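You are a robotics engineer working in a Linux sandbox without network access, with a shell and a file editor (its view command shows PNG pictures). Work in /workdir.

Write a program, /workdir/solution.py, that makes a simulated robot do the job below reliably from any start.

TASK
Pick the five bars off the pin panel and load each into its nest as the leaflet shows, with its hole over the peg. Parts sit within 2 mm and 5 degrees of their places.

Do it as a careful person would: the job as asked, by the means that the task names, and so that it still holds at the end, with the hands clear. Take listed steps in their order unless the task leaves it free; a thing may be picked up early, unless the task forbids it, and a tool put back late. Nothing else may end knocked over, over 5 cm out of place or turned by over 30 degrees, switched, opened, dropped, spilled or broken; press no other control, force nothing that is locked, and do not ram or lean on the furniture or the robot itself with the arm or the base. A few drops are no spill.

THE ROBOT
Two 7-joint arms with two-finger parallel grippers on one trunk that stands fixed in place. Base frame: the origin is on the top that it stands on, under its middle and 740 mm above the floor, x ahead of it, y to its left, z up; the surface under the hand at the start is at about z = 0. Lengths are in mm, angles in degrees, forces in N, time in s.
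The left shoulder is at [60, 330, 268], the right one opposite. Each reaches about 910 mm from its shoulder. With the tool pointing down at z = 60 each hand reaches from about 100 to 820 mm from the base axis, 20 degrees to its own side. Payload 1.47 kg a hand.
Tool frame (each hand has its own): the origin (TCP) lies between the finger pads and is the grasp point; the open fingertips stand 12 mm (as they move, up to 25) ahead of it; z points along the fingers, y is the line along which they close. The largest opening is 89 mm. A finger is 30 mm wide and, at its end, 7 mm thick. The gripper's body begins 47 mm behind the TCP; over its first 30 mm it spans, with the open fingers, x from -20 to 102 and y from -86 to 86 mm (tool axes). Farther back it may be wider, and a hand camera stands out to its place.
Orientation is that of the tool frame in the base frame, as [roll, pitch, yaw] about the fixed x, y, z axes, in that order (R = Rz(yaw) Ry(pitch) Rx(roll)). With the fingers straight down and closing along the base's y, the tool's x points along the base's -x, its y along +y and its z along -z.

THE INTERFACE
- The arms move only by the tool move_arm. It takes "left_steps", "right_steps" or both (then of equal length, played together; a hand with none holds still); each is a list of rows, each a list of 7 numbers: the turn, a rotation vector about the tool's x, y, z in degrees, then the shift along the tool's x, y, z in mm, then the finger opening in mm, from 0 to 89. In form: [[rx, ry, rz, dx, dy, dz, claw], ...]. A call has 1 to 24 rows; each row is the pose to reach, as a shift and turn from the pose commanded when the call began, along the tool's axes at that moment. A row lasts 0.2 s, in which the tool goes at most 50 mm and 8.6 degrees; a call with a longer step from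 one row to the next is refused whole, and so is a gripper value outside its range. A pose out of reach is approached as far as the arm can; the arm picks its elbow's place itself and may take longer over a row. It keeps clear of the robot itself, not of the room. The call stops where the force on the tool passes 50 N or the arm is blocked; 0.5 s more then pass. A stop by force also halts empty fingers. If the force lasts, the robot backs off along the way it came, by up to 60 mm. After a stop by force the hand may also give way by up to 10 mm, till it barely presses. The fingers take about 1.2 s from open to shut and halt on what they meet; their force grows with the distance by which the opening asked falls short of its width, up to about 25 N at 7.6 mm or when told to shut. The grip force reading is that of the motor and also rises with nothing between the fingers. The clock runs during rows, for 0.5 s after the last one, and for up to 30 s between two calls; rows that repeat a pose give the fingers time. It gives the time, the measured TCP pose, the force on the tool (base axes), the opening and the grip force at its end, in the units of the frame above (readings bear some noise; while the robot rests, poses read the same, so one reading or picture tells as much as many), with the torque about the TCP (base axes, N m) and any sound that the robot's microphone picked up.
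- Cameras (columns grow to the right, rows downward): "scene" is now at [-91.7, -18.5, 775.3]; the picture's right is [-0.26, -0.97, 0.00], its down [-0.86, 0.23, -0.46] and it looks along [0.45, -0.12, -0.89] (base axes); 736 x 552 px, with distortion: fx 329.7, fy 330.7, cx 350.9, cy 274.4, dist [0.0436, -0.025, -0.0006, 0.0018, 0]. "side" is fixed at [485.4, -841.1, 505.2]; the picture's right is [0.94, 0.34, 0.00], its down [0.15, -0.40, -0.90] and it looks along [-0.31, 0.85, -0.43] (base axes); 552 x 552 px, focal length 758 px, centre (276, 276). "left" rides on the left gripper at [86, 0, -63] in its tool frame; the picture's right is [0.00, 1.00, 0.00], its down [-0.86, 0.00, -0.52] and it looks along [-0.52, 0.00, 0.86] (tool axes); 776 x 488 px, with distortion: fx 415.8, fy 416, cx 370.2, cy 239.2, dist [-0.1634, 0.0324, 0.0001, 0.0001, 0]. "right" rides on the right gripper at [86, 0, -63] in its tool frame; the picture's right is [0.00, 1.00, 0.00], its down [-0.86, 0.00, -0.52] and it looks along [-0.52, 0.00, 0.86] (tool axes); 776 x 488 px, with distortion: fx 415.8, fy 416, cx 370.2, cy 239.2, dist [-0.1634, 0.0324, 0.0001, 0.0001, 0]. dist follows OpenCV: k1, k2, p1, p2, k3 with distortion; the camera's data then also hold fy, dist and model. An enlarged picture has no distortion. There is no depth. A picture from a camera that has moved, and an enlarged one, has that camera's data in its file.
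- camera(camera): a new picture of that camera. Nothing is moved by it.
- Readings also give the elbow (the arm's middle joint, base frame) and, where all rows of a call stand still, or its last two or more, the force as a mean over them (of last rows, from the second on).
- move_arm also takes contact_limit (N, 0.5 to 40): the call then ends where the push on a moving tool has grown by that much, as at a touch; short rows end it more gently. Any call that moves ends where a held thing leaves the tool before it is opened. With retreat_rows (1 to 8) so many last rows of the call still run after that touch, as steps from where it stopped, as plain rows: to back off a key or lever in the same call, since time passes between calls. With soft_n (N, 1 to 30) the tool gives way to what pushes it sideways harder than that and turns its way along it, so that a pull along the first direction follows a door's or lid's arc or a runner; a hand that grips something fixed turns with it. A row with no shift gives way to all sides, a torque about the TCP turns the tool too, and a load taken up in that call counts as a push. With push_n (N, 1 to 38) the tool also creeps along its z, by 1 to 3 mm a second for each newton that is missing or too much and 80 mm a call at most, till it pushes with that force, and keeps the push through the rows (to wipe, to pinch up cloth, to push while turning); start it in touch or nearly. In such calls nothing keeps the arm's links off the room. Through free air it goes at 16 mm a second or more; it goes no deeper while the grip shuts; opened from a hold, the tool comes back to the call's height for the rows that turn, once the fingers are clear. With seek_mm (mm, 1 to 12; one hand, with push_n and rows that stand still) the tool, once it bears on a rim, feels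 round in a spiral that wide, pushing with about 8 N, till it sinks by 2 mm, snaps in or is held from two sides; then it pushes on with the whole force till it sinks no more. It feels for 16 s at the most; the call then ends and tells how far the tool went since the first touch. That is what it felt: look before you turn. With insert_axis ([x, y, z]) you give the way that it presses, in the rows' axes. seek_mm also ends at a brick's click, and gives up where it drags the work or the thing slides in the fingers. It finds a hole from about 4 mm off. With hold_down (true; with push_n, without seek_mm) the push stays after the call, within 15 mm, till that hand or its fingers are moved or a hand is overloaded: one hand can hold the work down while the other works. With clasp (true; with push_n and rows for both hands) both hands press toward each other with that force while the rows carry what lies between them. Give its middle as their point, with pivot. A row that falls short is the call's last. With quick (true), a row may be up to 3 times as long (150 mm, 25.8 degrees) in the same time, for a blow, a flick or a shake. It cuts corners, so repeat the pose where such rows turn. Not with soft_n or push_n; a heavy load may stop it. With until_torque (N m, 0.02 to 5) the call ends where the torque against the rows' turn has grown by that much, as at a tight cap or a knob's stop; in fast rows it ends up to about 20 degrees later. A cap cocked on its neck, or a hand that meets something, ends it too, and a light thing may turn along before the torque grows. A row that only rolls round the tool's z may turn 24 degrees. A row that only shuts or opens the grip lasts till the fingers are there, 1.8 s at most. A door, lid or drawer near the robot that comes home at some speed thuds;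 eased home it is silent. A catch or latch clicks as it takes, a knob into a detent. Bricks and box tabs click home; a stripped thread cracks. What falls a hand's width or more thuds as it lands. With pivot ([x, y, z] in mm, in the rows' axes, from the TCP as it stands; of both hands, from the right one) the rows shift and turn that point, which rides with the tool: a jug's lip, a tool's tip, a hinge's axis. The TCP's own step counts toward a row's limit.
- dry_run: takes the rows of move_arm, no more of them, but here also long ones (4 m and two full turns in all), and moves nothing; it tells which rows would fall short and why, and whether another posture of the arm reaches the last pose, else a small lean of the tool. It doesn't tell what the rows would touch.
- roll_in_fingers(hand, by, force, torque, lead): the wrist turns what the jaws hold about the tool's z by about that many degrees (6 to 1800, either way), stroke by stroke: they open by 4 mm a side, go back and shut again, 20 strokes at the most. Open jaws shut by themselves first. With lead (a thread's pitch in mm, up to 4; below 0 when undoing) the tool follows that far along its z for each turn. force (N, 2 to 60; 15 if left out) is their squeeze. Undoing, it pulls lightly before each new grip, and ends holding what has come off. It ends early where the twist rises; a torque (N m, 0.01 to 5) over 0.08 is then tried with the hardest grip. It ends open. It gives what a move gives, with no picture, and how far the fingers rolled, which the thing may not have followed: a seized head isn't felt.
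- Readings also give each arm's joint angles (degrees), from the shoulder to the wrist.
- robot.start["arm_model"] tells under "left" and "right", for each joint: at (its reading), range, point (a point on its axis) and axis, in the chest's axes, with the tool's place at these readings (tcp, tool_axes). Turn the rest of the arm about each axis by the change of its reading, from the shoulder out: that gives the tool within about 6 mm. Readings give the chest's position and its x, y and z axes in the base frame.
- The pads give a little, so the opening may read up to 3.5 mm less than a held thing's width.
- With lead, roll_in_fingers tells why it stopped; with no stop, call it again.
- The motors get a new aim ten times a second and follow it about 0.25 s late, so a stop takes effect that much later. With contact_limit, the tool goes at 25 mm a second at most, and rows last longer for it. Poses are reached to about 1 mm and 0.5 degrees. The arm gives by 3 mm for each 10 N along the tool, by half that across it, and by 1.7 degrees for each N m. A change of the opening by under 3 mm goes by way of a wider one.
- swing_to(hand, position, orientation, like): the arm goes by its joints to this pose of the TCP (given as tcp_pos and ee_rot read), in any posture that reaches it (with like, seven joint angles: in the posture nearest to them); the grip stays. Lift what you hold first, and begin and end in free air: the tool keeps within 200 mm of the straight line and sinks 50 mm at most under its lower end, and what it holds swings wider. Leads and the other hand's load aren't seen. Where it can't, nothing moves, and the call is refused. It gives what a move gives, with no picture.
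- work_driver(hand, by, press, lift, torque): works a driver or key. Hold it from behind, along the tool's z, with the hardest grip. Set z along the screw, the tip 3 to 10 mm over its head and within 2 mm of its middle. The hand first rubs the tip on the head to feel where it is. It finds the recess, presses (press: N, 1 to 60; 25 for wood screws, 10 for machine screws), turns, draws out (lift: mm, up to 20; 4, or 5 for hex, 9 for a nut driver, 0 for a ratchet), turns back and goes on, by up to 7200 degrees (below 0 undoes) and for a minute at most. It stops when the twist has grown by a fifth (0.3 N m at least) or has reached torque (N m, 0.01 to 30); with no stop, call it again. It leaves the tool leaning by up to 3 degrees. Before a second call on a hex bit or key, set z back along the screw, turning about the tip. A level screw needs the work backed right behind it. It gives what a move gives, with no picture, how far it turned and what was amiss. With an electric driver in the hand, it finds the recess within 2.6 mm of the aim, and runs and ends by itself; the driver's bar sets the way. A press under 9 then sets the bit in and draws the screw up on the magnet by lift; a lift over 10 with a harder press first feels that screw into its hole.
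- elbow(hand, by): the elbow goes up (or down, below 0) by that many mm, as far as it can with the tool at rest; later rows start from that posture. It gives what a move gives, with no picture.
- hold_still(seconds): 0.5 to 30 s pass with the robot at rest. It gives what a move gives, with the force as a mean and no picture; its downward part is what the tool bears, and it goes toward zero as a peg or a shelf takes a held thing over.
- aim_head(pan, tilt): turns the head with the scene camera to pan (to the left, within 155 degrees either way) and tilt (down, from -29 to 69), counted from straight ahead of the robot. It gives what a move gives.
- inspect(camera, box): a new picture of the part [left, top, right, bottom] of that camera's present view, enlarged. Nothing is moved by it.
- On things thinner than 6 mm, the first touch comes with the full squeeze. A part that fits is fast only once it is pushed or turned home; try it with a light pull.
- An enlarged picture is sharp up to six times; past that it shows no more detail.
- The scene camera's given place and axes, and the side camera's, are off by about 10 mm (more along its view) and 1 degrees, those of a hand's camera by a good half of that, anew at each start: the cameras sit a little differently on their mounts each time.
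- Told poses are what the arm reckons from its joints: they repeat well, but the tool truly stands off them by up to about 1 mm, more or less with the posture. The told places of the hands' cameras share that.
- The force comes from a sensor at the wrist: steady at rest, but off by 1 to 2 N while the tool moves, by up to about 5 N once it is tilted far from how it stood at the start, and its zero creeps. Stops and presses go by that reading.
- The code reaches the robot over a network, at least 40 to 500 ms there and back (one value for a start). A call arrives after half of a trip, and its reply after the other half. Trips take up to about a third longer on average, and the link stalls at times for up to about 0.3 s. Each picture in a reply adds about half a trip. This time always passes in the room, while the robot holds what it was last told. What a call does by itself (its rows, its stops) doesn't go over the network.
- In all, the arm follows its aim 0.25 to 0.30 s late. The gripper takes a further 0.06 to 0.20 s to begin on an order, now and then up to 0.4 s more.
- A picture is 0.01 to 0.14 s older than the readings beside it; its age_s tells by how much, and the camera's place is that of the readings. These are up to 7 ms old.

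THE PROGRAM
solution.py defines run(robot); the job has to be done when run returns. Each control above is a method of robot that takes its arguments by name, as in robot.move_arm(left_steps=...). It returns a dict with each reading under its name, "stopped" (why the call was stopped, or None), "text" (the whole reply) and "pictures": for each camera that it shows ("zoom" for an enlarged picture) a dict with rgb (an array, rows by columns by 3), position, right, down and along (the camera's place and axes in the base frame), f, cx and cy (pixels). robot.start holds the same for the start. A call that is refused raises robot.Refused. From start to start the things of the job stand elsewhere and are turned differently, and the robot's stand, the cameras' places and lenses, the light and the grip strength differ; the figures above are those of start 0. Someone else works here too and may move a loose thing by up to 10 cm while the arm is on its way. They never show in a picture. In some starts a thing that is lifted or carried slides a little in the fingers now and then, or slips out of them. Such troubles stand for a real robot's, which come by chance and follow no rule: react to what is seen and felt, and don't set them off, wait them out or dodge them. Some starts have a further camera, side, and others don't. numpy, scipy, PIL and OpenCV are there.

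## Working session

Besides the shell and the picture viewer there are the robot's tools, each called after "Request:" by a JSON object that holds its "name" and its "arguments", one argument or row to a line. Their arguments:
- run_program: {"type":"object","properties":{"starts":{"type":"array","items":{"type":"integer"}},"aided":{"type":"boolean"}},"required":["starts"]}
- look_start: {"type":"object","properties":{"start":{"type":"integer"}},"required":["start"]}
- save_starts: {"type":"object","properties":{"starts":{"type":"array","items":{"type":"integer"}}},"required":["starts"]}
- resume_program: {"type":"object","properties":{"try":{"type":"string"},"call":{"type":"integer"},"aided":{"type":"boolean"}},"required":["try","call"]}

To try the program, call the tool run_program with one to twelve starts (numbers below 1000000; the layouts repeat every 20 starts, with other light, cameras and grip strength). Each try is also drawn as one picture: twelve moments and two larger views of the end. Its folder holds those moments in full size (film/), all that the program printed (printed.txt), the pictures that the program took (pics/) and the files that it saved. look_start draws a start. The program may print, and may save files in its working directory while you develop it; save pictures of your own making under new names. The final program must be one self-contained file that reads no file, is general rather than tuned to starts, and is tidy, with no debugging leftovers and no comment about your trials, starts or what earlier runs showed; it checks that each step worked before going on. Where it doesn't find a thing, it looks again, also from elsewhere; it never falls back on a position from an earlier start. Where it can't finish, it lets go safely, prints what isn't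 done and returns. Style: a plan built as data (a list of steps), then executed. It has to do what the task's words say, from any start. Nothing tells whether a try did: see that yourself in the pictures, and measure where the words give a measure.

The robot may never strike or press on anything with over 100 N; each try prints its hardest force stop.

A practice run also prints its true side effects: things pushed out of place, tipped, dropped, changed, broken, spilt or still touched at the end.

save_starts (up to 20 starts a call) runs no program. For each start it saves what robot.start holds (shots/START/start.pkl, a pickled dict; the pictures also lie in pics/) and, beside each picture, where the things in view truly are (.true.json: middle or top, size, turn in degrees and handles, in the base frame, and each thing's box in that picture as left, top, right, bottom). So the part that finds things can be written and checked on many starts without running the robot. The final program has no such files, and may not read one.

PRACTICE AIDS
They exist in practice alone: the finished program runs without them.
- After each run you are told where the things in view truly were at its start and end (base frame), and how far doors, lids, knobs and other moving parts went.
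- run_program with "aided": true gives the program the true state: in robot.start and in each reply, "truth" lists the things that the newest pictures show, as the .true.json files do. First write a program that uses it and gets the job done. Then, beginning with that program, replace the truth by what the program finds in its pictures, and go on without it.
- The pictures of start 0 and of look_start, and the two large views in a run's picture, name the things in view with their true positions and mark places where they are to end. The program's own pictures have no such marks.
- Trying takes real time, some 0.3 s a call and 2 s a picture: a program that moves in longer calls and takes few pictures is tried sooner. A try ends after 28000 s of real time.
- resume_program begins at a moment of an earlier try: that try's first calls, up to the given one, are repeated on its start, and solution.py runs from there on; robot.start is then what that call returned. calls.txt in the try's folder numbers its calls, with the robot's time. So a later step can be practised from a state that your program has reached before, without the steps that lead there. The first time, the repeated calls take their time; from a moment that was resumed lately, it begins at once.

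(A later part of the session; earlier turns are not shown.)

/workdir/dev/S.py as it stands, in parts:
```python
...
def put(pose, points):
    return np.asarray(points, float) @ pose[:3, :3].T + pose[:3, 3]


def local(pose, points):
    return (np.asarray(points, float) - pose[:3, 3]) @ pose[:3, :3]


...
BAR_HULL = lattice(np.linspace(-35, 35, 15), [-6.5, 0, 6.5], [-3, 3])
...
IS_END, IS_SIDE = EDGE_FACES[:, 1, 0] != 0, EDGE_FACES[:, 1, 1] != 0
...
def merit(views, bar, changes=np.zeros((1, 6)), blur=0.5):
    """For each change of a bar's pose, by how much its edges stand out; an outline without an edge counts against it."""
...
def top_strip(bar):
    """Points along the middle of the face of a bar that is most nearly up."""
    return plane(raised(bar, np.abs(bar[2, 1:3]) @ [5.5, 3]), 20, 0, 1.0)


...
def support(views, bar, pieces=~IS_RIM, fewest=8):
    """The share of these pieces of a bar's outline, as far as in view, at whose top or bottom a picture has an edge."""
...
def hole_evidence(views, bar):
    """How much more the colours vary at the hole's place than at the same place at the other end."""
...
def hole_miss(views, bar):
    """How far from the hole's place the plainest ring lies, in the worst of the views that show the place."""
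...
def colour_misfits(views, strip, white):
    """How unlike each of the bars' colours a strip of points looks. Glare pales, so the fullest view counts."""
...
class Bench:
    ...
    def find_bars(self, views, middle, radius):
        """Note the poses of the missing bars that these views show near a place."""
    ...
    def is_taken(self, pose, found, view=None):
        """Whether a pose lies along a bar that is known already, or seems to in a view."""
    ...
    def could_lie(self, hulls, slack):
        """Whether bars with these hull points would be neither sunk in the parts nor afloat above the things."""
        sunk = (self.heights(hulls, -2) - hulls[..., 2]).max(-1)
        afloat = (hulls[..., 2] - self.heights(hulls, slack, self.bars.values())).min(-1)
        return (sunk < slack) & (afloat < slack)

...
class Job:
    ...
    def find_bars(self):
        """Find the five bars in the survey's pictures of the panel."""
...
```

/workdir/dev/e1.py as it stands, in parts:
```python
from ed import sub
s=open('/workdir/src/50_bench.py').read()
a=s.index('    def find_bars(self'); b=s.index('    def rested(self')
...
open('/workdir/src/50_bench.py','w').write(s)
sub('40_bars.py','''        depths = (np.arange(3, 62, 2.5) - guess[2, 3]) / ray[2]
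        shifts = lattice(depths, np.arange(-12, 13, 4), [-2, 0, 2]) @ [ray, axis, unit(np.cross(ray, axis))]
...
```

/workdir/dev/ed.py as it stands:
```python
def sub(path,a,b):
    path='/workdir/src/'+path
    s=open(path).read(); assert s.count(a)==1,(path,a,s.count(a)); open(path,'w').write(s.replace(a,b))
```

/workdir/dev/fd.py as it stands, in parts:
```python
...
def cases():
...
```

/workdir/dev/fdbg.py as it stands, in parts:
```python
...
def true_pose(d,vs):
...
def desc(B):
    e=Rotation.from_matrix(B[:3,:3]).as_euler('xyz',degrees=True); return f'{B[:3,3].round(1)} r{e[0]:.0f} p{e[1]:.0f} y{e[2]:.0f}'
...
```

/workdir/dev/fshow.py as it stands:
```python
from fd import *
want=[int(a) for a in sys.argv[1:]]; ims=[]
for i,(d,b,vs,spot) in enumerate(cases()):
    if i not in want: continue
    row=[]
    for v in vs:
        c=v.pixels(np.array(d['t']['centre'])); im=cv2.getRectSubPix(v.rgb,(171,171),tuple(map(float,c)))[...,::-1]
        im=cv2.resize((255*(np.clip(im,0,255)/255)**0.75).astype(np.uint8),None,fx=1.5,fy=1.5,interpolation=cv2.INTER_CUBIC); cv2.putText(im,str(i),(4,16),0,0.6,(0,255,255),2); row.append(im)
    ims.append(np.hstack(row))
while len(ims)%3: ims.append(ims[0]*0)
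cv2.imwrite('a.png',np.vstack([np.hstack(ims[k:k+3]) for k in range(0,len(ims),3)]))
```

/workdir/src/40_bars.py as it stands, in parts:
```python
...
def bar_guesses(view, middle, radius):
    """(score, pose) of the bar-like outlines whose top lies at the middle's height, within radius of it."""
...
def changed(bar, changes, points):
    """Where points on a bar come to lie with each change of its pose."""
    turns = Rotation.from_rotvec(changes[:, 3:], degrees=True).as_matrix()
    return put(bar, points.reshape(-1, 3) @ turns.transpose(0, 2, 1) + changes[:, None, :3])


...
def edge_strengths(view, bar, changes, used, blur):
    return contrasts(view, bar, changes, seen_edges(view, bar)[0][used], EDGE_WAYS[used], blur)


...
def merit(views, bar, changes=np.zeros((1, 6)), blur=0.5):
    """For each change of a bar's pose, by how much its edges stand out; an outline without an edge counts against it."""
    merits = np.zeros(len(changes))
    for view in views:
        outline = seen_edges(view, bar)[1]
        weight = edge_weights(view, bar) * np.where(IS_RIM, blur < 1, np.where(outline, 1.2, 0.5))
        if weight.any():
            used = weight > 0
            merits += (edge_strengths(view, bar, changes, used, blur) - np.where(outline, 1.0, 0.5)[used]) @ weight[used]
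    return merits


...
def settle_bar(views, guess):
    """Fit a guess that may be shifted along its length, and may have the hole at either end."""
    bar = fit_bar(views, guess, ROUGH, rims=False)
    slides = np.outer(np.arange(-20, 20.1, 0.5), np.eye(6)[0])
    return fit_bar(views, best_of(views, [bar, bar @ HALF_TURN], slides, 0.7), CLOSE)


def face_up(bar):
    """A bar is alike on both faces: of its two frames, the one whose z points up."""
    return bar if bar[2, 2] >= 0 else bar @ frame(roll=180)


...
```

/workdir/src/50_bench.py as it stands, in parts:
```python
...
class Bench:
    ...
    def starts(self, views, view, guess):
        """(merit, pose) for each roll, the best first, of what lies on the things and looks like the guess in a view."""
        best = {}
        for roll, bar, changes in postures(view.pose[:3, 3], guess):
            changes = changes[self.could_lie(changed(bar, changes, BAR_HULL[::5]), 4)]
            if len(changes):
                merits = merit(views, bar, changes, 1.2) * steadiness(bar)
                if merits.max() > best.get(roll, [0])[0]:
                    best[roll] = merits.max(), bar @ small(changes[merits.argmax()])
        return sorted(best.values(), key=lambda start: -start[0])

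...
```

```bash
cd /workdir/dev; cat > fdbg2.py <<'EOF'
from fdbg import *
import warnings; warnings.simplefilter('ignore')
want=[int(a) for a in sys.argv[1:]]
for i,(d,b,vs,spot) in enumerate(cases()):
    if i not in want: continue
    T=true_pose(d,vs)
    def info(B): return desc(B)+' m %.0f sup %.2f side %.2f ends %.2f hole %.2f miss %.1f surv %.2f lie %d'%(merit(vs,B)[0],support(vs,B),support(vs,B,IS_SIDE),support(vs,B,~IS_SIDE,2),hole_evidence(vs,B),min(hole_miss([v],B) for v in vs),support(b.survey,B),b.could_lie(put(B,BAR_HULL),3))
    print(i,d['colour'],'TRUE',info(T),'taken',b.is_taken(T,[]), {k:round(v,2) for k,v in colour_misfits(vs,top_strip(T),b.white).items()})
    st=b.starts; log=[]
    def starts(views,view,guess):
        r=st(views,view,guess)
        if r: log.append((r[0][0],np.linalg.norm((r[0][1]-T)[:3,3]),len(log)))
        return r
    b.starts=starts; ir=b.is_real
    def is_real(views,B):
        r=ir(views,B)
        if r or np.linalg.norm((B-T)[:3,3])<8: print('     ','REAL' if r else 'no  ',info(B))
        return r
    b.is_real=is_real
    b.find_bars(vs,spot,125); print('   leads',[(int(m),int(e),k) for m,e,k in sorted(log,reverse=True)[:16]])
EOF
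(timeout 570 python fdbg2.py 1 2 3 6 9 > o1.txt & timeout 570 python fdbg2.py 10 34 35 39 > o2.txt; wait); cat o1.txt o2.txt; python fshow.py 1 2 3 6 35 34
```

```text
1 black TRUE [292.8 -51.9   3.7] r-6 p0 y85 m 65 sup 1.00 side 1.00 ends 1.00 hole 2.71 miss 0.0 surv 0.12 lie 1 taken False {'red': np.float64(1.12), 'brass': np.float64(0.83), 'blue': np.float64(0.82), 'black': np.float64(0.03), 'steel': np.float64(0.53)}
   leads [(86, 113, 6), (81, 111, 2), (80, 102, 1), (79, 109, 0), (78, 117, 7), (77, 119, 13), (68, 52, 19), (66, 108, 17), (60, 76, 18), (48, 53, 16), (48, 83, 21), (41, 1, 3), (40, 2, 4), (37, 130, 9), (34, 20, 12), (34, 87, 22)]
2 black TRUE [287.4 -65.8   3. ] r-3 p0 y153 m 65 sup 0.97 side 0.97 ends 0.98 hole 2.49 miss 0.2 surv 0.15 lie 1 taken False {'red': np.float64(1.13), 'brass': np.float64(0.89), 'blue': np.float64(0.84), 'black': np.float64(0.07), 'steel': np.float64(0.63)}
      REAL [259.2  18.9  34.4] r-65 p12 y95 m 66 sup 0.77 side 0.76 ends 0.90 hole 1.46 miss 4.9 surv 0.33 lie 1
   leads [(83, 98, 5), (80, 96, 3), (80, 89, 0), (77, 99, 1), (74, 127, 12), (74, 127, 10), (67, 121, 16), (66, 115, 15), (62, 134, 6), (61, 91, 19), (55, 52, 20), (46, 3, 2), (43, 2, 4), (41, 140, 11), (36, 35, 7), (35, 42, 9)]
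3 steel TRUE [ 193.6 -349.5   34.3] r2 p1 y46 m 90 sup 0.93 side 0.95 ends 0.93 hole 2.58 miss 0.0 surv 0.30 lie 1 taken False {'red': np.float64(1.15), 'brass': np.float64(0.68), 'blue': np.float64(0.89), 'black': np.float64(0.46), 'steel': np.float64(0.09)}
      REAL [ 213.3 -419.5   37.9] r-88 p1 y180 m 52 sup 0.95 side 1.00 ends 0.53 hole 0.23 miss 5.6 surv 0.41 lie 1
   leads [(65, 80, 3), (65, 6, 1), (64, 5, 0), (63, 93, 13), (61, 34, 10), (60, 42, 9), (60, 72, 4), (59, 67, 2), (53, 107, 12), (48, 69, 5), (45, 63, 6), (41, 118, 7), (41, 92, 11), (15, 90, 8), (15, 95, 14), (1, 42, 15)]
6 brass TRUE [219.7  91.2  26.4] r6 p-0 y-90 m 82 sup 1.00 side 1.00 ends 1.00 hole 2.34 miss 0.0 surv 0.33 lie 1 taken False {'red': np.float64(1.12), 'brass': np.float64(0.2), 'blue': np.float64(1.57), 'black': np.float64(0.83), 'steel': np.float64(0.81)}
      REAL [219.6  91.1  26.3] r5 p-0 y-90 m 78 sup 1.00 side 1.00 ends 1.00 hole 2.34 miss 0.0 surv 0.31 lie 1
      REAL [219.6  91.1  26.3] r4 p-0 y-90 m 77 sup 1.00 side 1.00 ends 1.00 hole 2.34 miss 0.0 surv 0.33 lie 1
      REAL [219.3  91.2  26.6] r-5 p-0 y-90 m 73 sup 1.00 side 1.00 ends 1.00 hole 2.33 miss 0.0 surv 0.37 lie 1
      REAL [229.7 106.   29.6] r-90 p-1 y90 m 78 sup 0.72 side 0.66 ends 0.90 hole 0.31 miss 2.4 surv 0.44 lie 1
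      REAL [231.1 107.5  42. ] r-79 p0 y89 m 38 sup 0.73 side 0.71 ends 0.54 hole 0.95 miss 5.1 surv 0.41 lie 1
   leads [(58, 5, 0), (56, 5, 1), (40, 25, 4), (39, 35, 7), (36, 42, 2), (30, 36, 15), (28, 107, 16), (24, 58, 22), (24, 69, 17), (24, 90, 19), (24, 61, 13), (15, 88, 18), (10, 38, 11), (10, 95, 21), (9, 83, 8), (9, 72, 20)]
9 brass TRUE [ 311.2 -270.3   26. ] r2 p-36 y-45 m 47 sup 0.95 side 1.00 ends 0.42 hole -0.15 miss 4.6 surv 0.20 lie 0 taken False {'red': np.float64(1.1), 'brass': np.float64(0.26), 'blue': np.float64(1.52), 'black': np.float64(0.76), 'steel': np.float64(0.8)}
      REAL [ 294.5 -311.4   37. ] r25 p-7 y43 m 36 sup 0.79 side 0.76 ends 0.60 hole 0.57 miss 5.8 surv 0.26 lie 1
      REAL [ 294.1 -311.2   36.8] r30 p-7 y43 m 43 sup 0.84 side 0.83 ends 0.63 hole 0.52 miss 5.8 surv 0.25 lie 1
      REAL [ 368.5 -336.6   39.5] r78 p3 y-137 m 43 sup 0.71 side 0.68 ends 0.74 hole -0.04 miss 3.2 surv 0.30 lie 1
   leads [(66, 45, 11), (60, 29, 13), (48, 67, 1), (47, 68, 0), (46, 108, 7), (45, 112, 6), (43, 157, 5), (36, 76, 18), (34, 64, 15), (31, 99, 8), (29, 70, 14), (28, 87, 19), (27, 45, 10), (11, 71, 2), (10, 10, 9), (9, 8, 16)]
10 steel TRUE [ 123.  -122.7   34. ] r-19 p-4 y-158 m 78 sup 0.98 side 1.00 ends 0.96 hole 2.72 miss 0.4 surv 0.33 lie 1 taken False {'red': np.float64(1.21), 'brass': np.float64(0.7), 'blue': np.float64(0.93), 'black': np.float64(0.59), 'steel': np.float64(0.05)}
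      REAL [ 123.6 -123.7   35.5] r-50 p-7 y-159 m 69 sup 0.88 side 0.95 ends 0.63 hole 2.28 miss 3.0 surv 0.39 lie 1
      REAL [ 124.7 -124.1   39.6] r44 p-8 y-159 m 57 sup 0.81 side 0.83 ends 0.59 hole 1.90 miss 1.2 surv 0.38 lie 1
      REAL [ 125.  -124.3   38.2] r37 p-6 y-158 m 57 sup 0.74 side 0.80 ends 0.60 hole 1.88 miss 1.1 surv 0.37 lie 1
   leads [(52, 2, 2), (51, 8, 0), (50, 14, 19), (50, 5, 1), (42, 51, 5), (40, 47, 3), (40, 91, 12), (38, 83, 11), (34, 33, 8), (26, 63, 15), (24, 95, 10), (24, 74, 21), (21, 96, 13), (20, 36, 20), (15, 96, 23), (9, 79, 22)]
34 black TRUE [ 164.8 -195.9    3.7] r-0 p0 y3 m 57 sup 0.73 side 0.64 ends 0.74 hole 2.04 miss 1.5 surv 0.18 lie 1 taken False {'red': np.float64(1.1), 'brass': np.float64(0.8), 'blue': np.float64(0.84), 'black': np.float64(0.04), 'steel': np.float64(0.52)}
      REAL [ 173.  -188.3   20.6] r8 p-2 y-0 m 39 sup 0.72 side 0.77 ends 0.54 hole 1.47 miss 3.0 surv 0.49 lie 1
   leads [(73, 36, 1), (71, 59, 2), (70, 59, 3), (70, 59, 4), (54, 108, 18), (54, 28, 0), (52, 31, 7), (52, 19, 9), (48, 97, 11), (47, 88, 14), (40, 3, 15), (39, 101, 5), (37, 99, 10), (31, 46, 12), (27, 63, 17), (19, 94, 8)]
35 red TRUE [ 212.7 -491.1   55.5] r10 p5 y13 m 83 sup 0.93 side 0.94 ends 0.93 hole 0.89 miss 0.8 surv 0.33 lie 0 taken False {'red': np.float64(0.1), 'brass': np.float64(1.15), 'blue': np.float64(1.81), 'black': np.float64(1.11), 'steel': np.float64(1.22)}
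      REAL [ 213.2 -465.7   32.2] r-8 p1 y0 m 54 sup 0.79 side 0.88 ends 0.48 hole 0.56 miss 0.5 surv 0.39 lie 1
      REAL [ 204.7 -403.8   34.4] r57 p2 y180 m 38 sup 0.74 side 0.70 ends 1.00 hole 1.40 miss 5.5 surv 0.38 lie 1
      no   [ 206.1 -490.7   52.4] r-22 p-16 y-162 m 56 sup 0.88 side 0.95 ends 0.69 hole 2.38 miss 0.8 surv 0.29 lie 0
      no   [ 212.6 -490.8   55.9] r23 p6 y14 m 71 sup 0.95 side 0.98 ends 0.93 hole 0.78 miss 0.8 surv 0.48 lie 0
      no   [ 211.6 -490.    53.8] r-29 p-21 y-160 m 61 sup 0.93 side 0.98 ends 0.41 hole -0.54 miss 5.2 surv 0.28 lie 0
      no   [ 212.8 -491.6   56.7] r12 p7 y14 m 77 sup 0.98 side 0.99 ends 0.96 hole 0.53 miss 1.0 surv 0.35 lie 0
      REAL [ 222.1 -511.8   54.3] r-40 p-28 y-177 m 53 sup 0.72 side 0.71 ends 0.48 hole 0.43 miss 3.6 surv 0.34 lie 1
   leads [(75, 43, 4), (72, 42, 5), (72, 43, 3), (65, 35, 6), (63, 34, 12), (62, 40, 11), (59, 34, 10), (54, 90, 9), (54, 42, 7), (52, 8, 1), (46, 31, 8), (43, 1, 0), (41, 6, 2)]
39 brass TRUE [ 195.5 -120.3   30.6] r89 p-0 y175 m 76 sup 0.90 side 0.97 ends 0.40 hole 0.95 miss 5.1 surv 0.31 lie 1 taken False {'red': np.float64(1.16), 'brass': np.float64(0.1), 'blue': np.float64(1.59), 'black': np.float64(0.92), 'steel': np.float64(0.74)}
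   leads [(60, 126, 1), (56, 63, 3), (54, 76, 11), (48, 124, 0), (43, 47, 13), (41, 23, 15), (39, 47, 2), (36, 48, 6), (31, 63, 5), (30, 48, 4), (25, 31, 19), (16, 61, 8), (10, 29, 10), (7, 38, 14), (6, 39, 9), (6, 122, 17)]
```

View /workdir/dev/a.png

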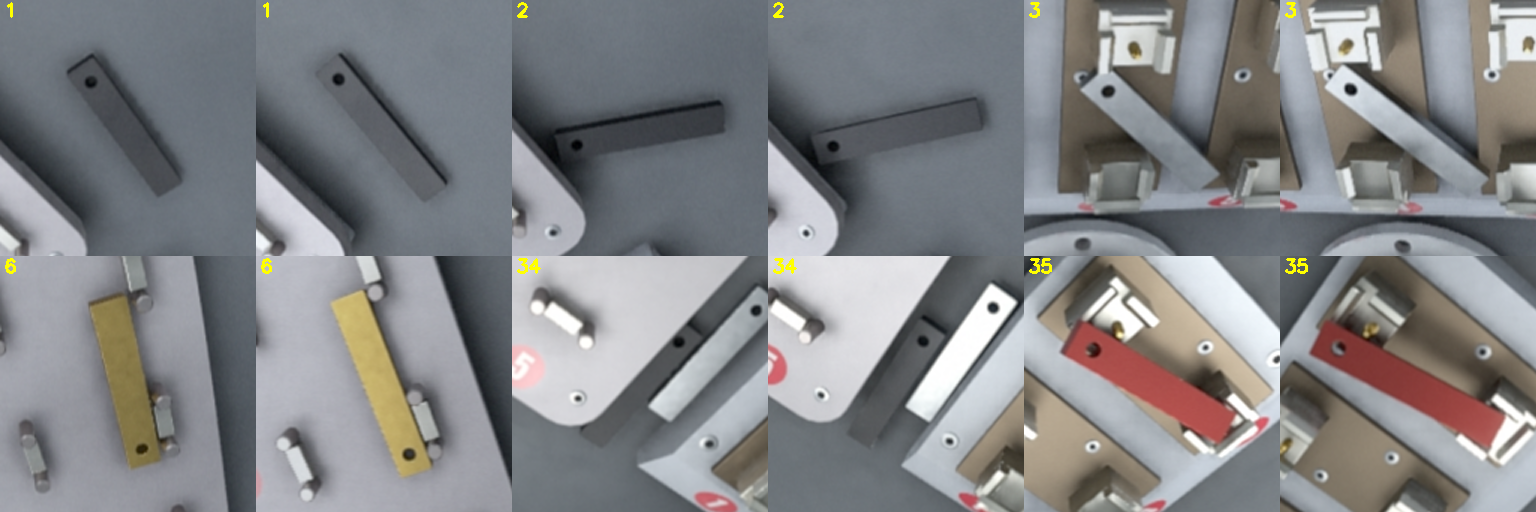

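```bash
cd /workdir/dev; python - <<'EOF'
from ed import sub
sub('40_bars.py',"merits += (edge_strengths(view, bar, changes, used, blur) - np.where(outline, 1.0, 0.5)[used]) @ weight[used]",
"strengths = np.minimum(edge_strengths(view, bar, changes, used, blur), 2.4)\n            merits += (strengths - np.where(outline, 1.0, 0.5)[used]) @ weight[used]")
sub('50_bench.py',"changes = changes[self.could_lie(changed(bar, changes, BAR_HULL[::5]), 4)]","changes = changes[self.could_lie(changed(bar, changes, BAR_HULL[::5]), 5)]")
EOF
cat > fcand.py <<'EOF'
from fdbg import *
import warnings; warnings.simplefilter('ignore')
par=int(sys.argv[1]); out={}
for i,(d,b,vs,spot) in enumerate(cases()):
    if i%2!=par: continue
    t=time.time(); T=true_pose(d,vs)
    gs=sorted([(s,k,g) for k,top in product((0,1),(10,36)) for s,g in bar_guesses(vs[k],(*spot[:2],top),125)],key=lambda g:-g[0])
    leads=[]; tried=[]
    for s,k,g in [g for g in gs if not b.is_taken(g[2],[],vs[g[1]])][:22]:
        st=b.starts(vs,vs[k],g)
        if not st: continue
        f=st[0][1]
        if any(np.all(np.abs(local(B,f[:3,3]))<(10,3,4)) for B in tried) or st[0][0]<15: leads.append((s,k,g,st,[])); continue
        tried.append(f); leads.append((s,k,g,st,[face_up(settle_bar(vs,B)) for _,B in st]))
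    out[i]=dict(T=T,leads=leads); print(i,round(time.time()-t),len(gs),[n for n,l in enumerate(leads) if any(np.linalg.norm((B-T)[:3,3])<2.5 for B in l[4])],flush=True)
    pickle.dump(out,open(f'cand{par}.pkl','wb'))
EOF
(python fcand.py 0 > o1.txt & python fcand.py 1 > o2.txt; wait); cat o1.txt o2.txt | sort -n
```

```text
0 23 414 [0]
1 33 248 [3]
2 35 264 [2]
3 27 434 [0]
4 28 238 [0]
5 38 233 [1, 3]
6 18 309 [0]
7 31 150 [0]
8 27 319 [0, 1]
9 29 406 []
10 25 307 [1, 2]
11 28 299 [0]
12 21 300 [1]
13 17 329 [0]
14 21 309 [0]
15 18 462 [0]
16 24 347 [0]
17 18 348 [0]
18 27 346 [0, 1]
19 28 397 [0]
20 22 377 [0, 2]
21 28 352 [0]
22 21 322 [0]
23 25 453 [0, 1, 2]
24 23 309 [0]
25 33 267 [0, 3]
26 25 254 [0]
27 25 400 [0]
28 32 337 [0, 2]
29 21 383 [0]
30 18 387 [0]
31 29 330 [0]
32 24 362 [0]
33 25 387 [0]
34 23 385 [0, 15]
35 20 299 [0, 1]
36 21 313 [0]
37 26 214 [0]
38 23 257 [1]
39 23 316 []
40 22 367 [0, 1]
41 17 292 [0]
42 20 132 [0]
43 28 329 [0]
```

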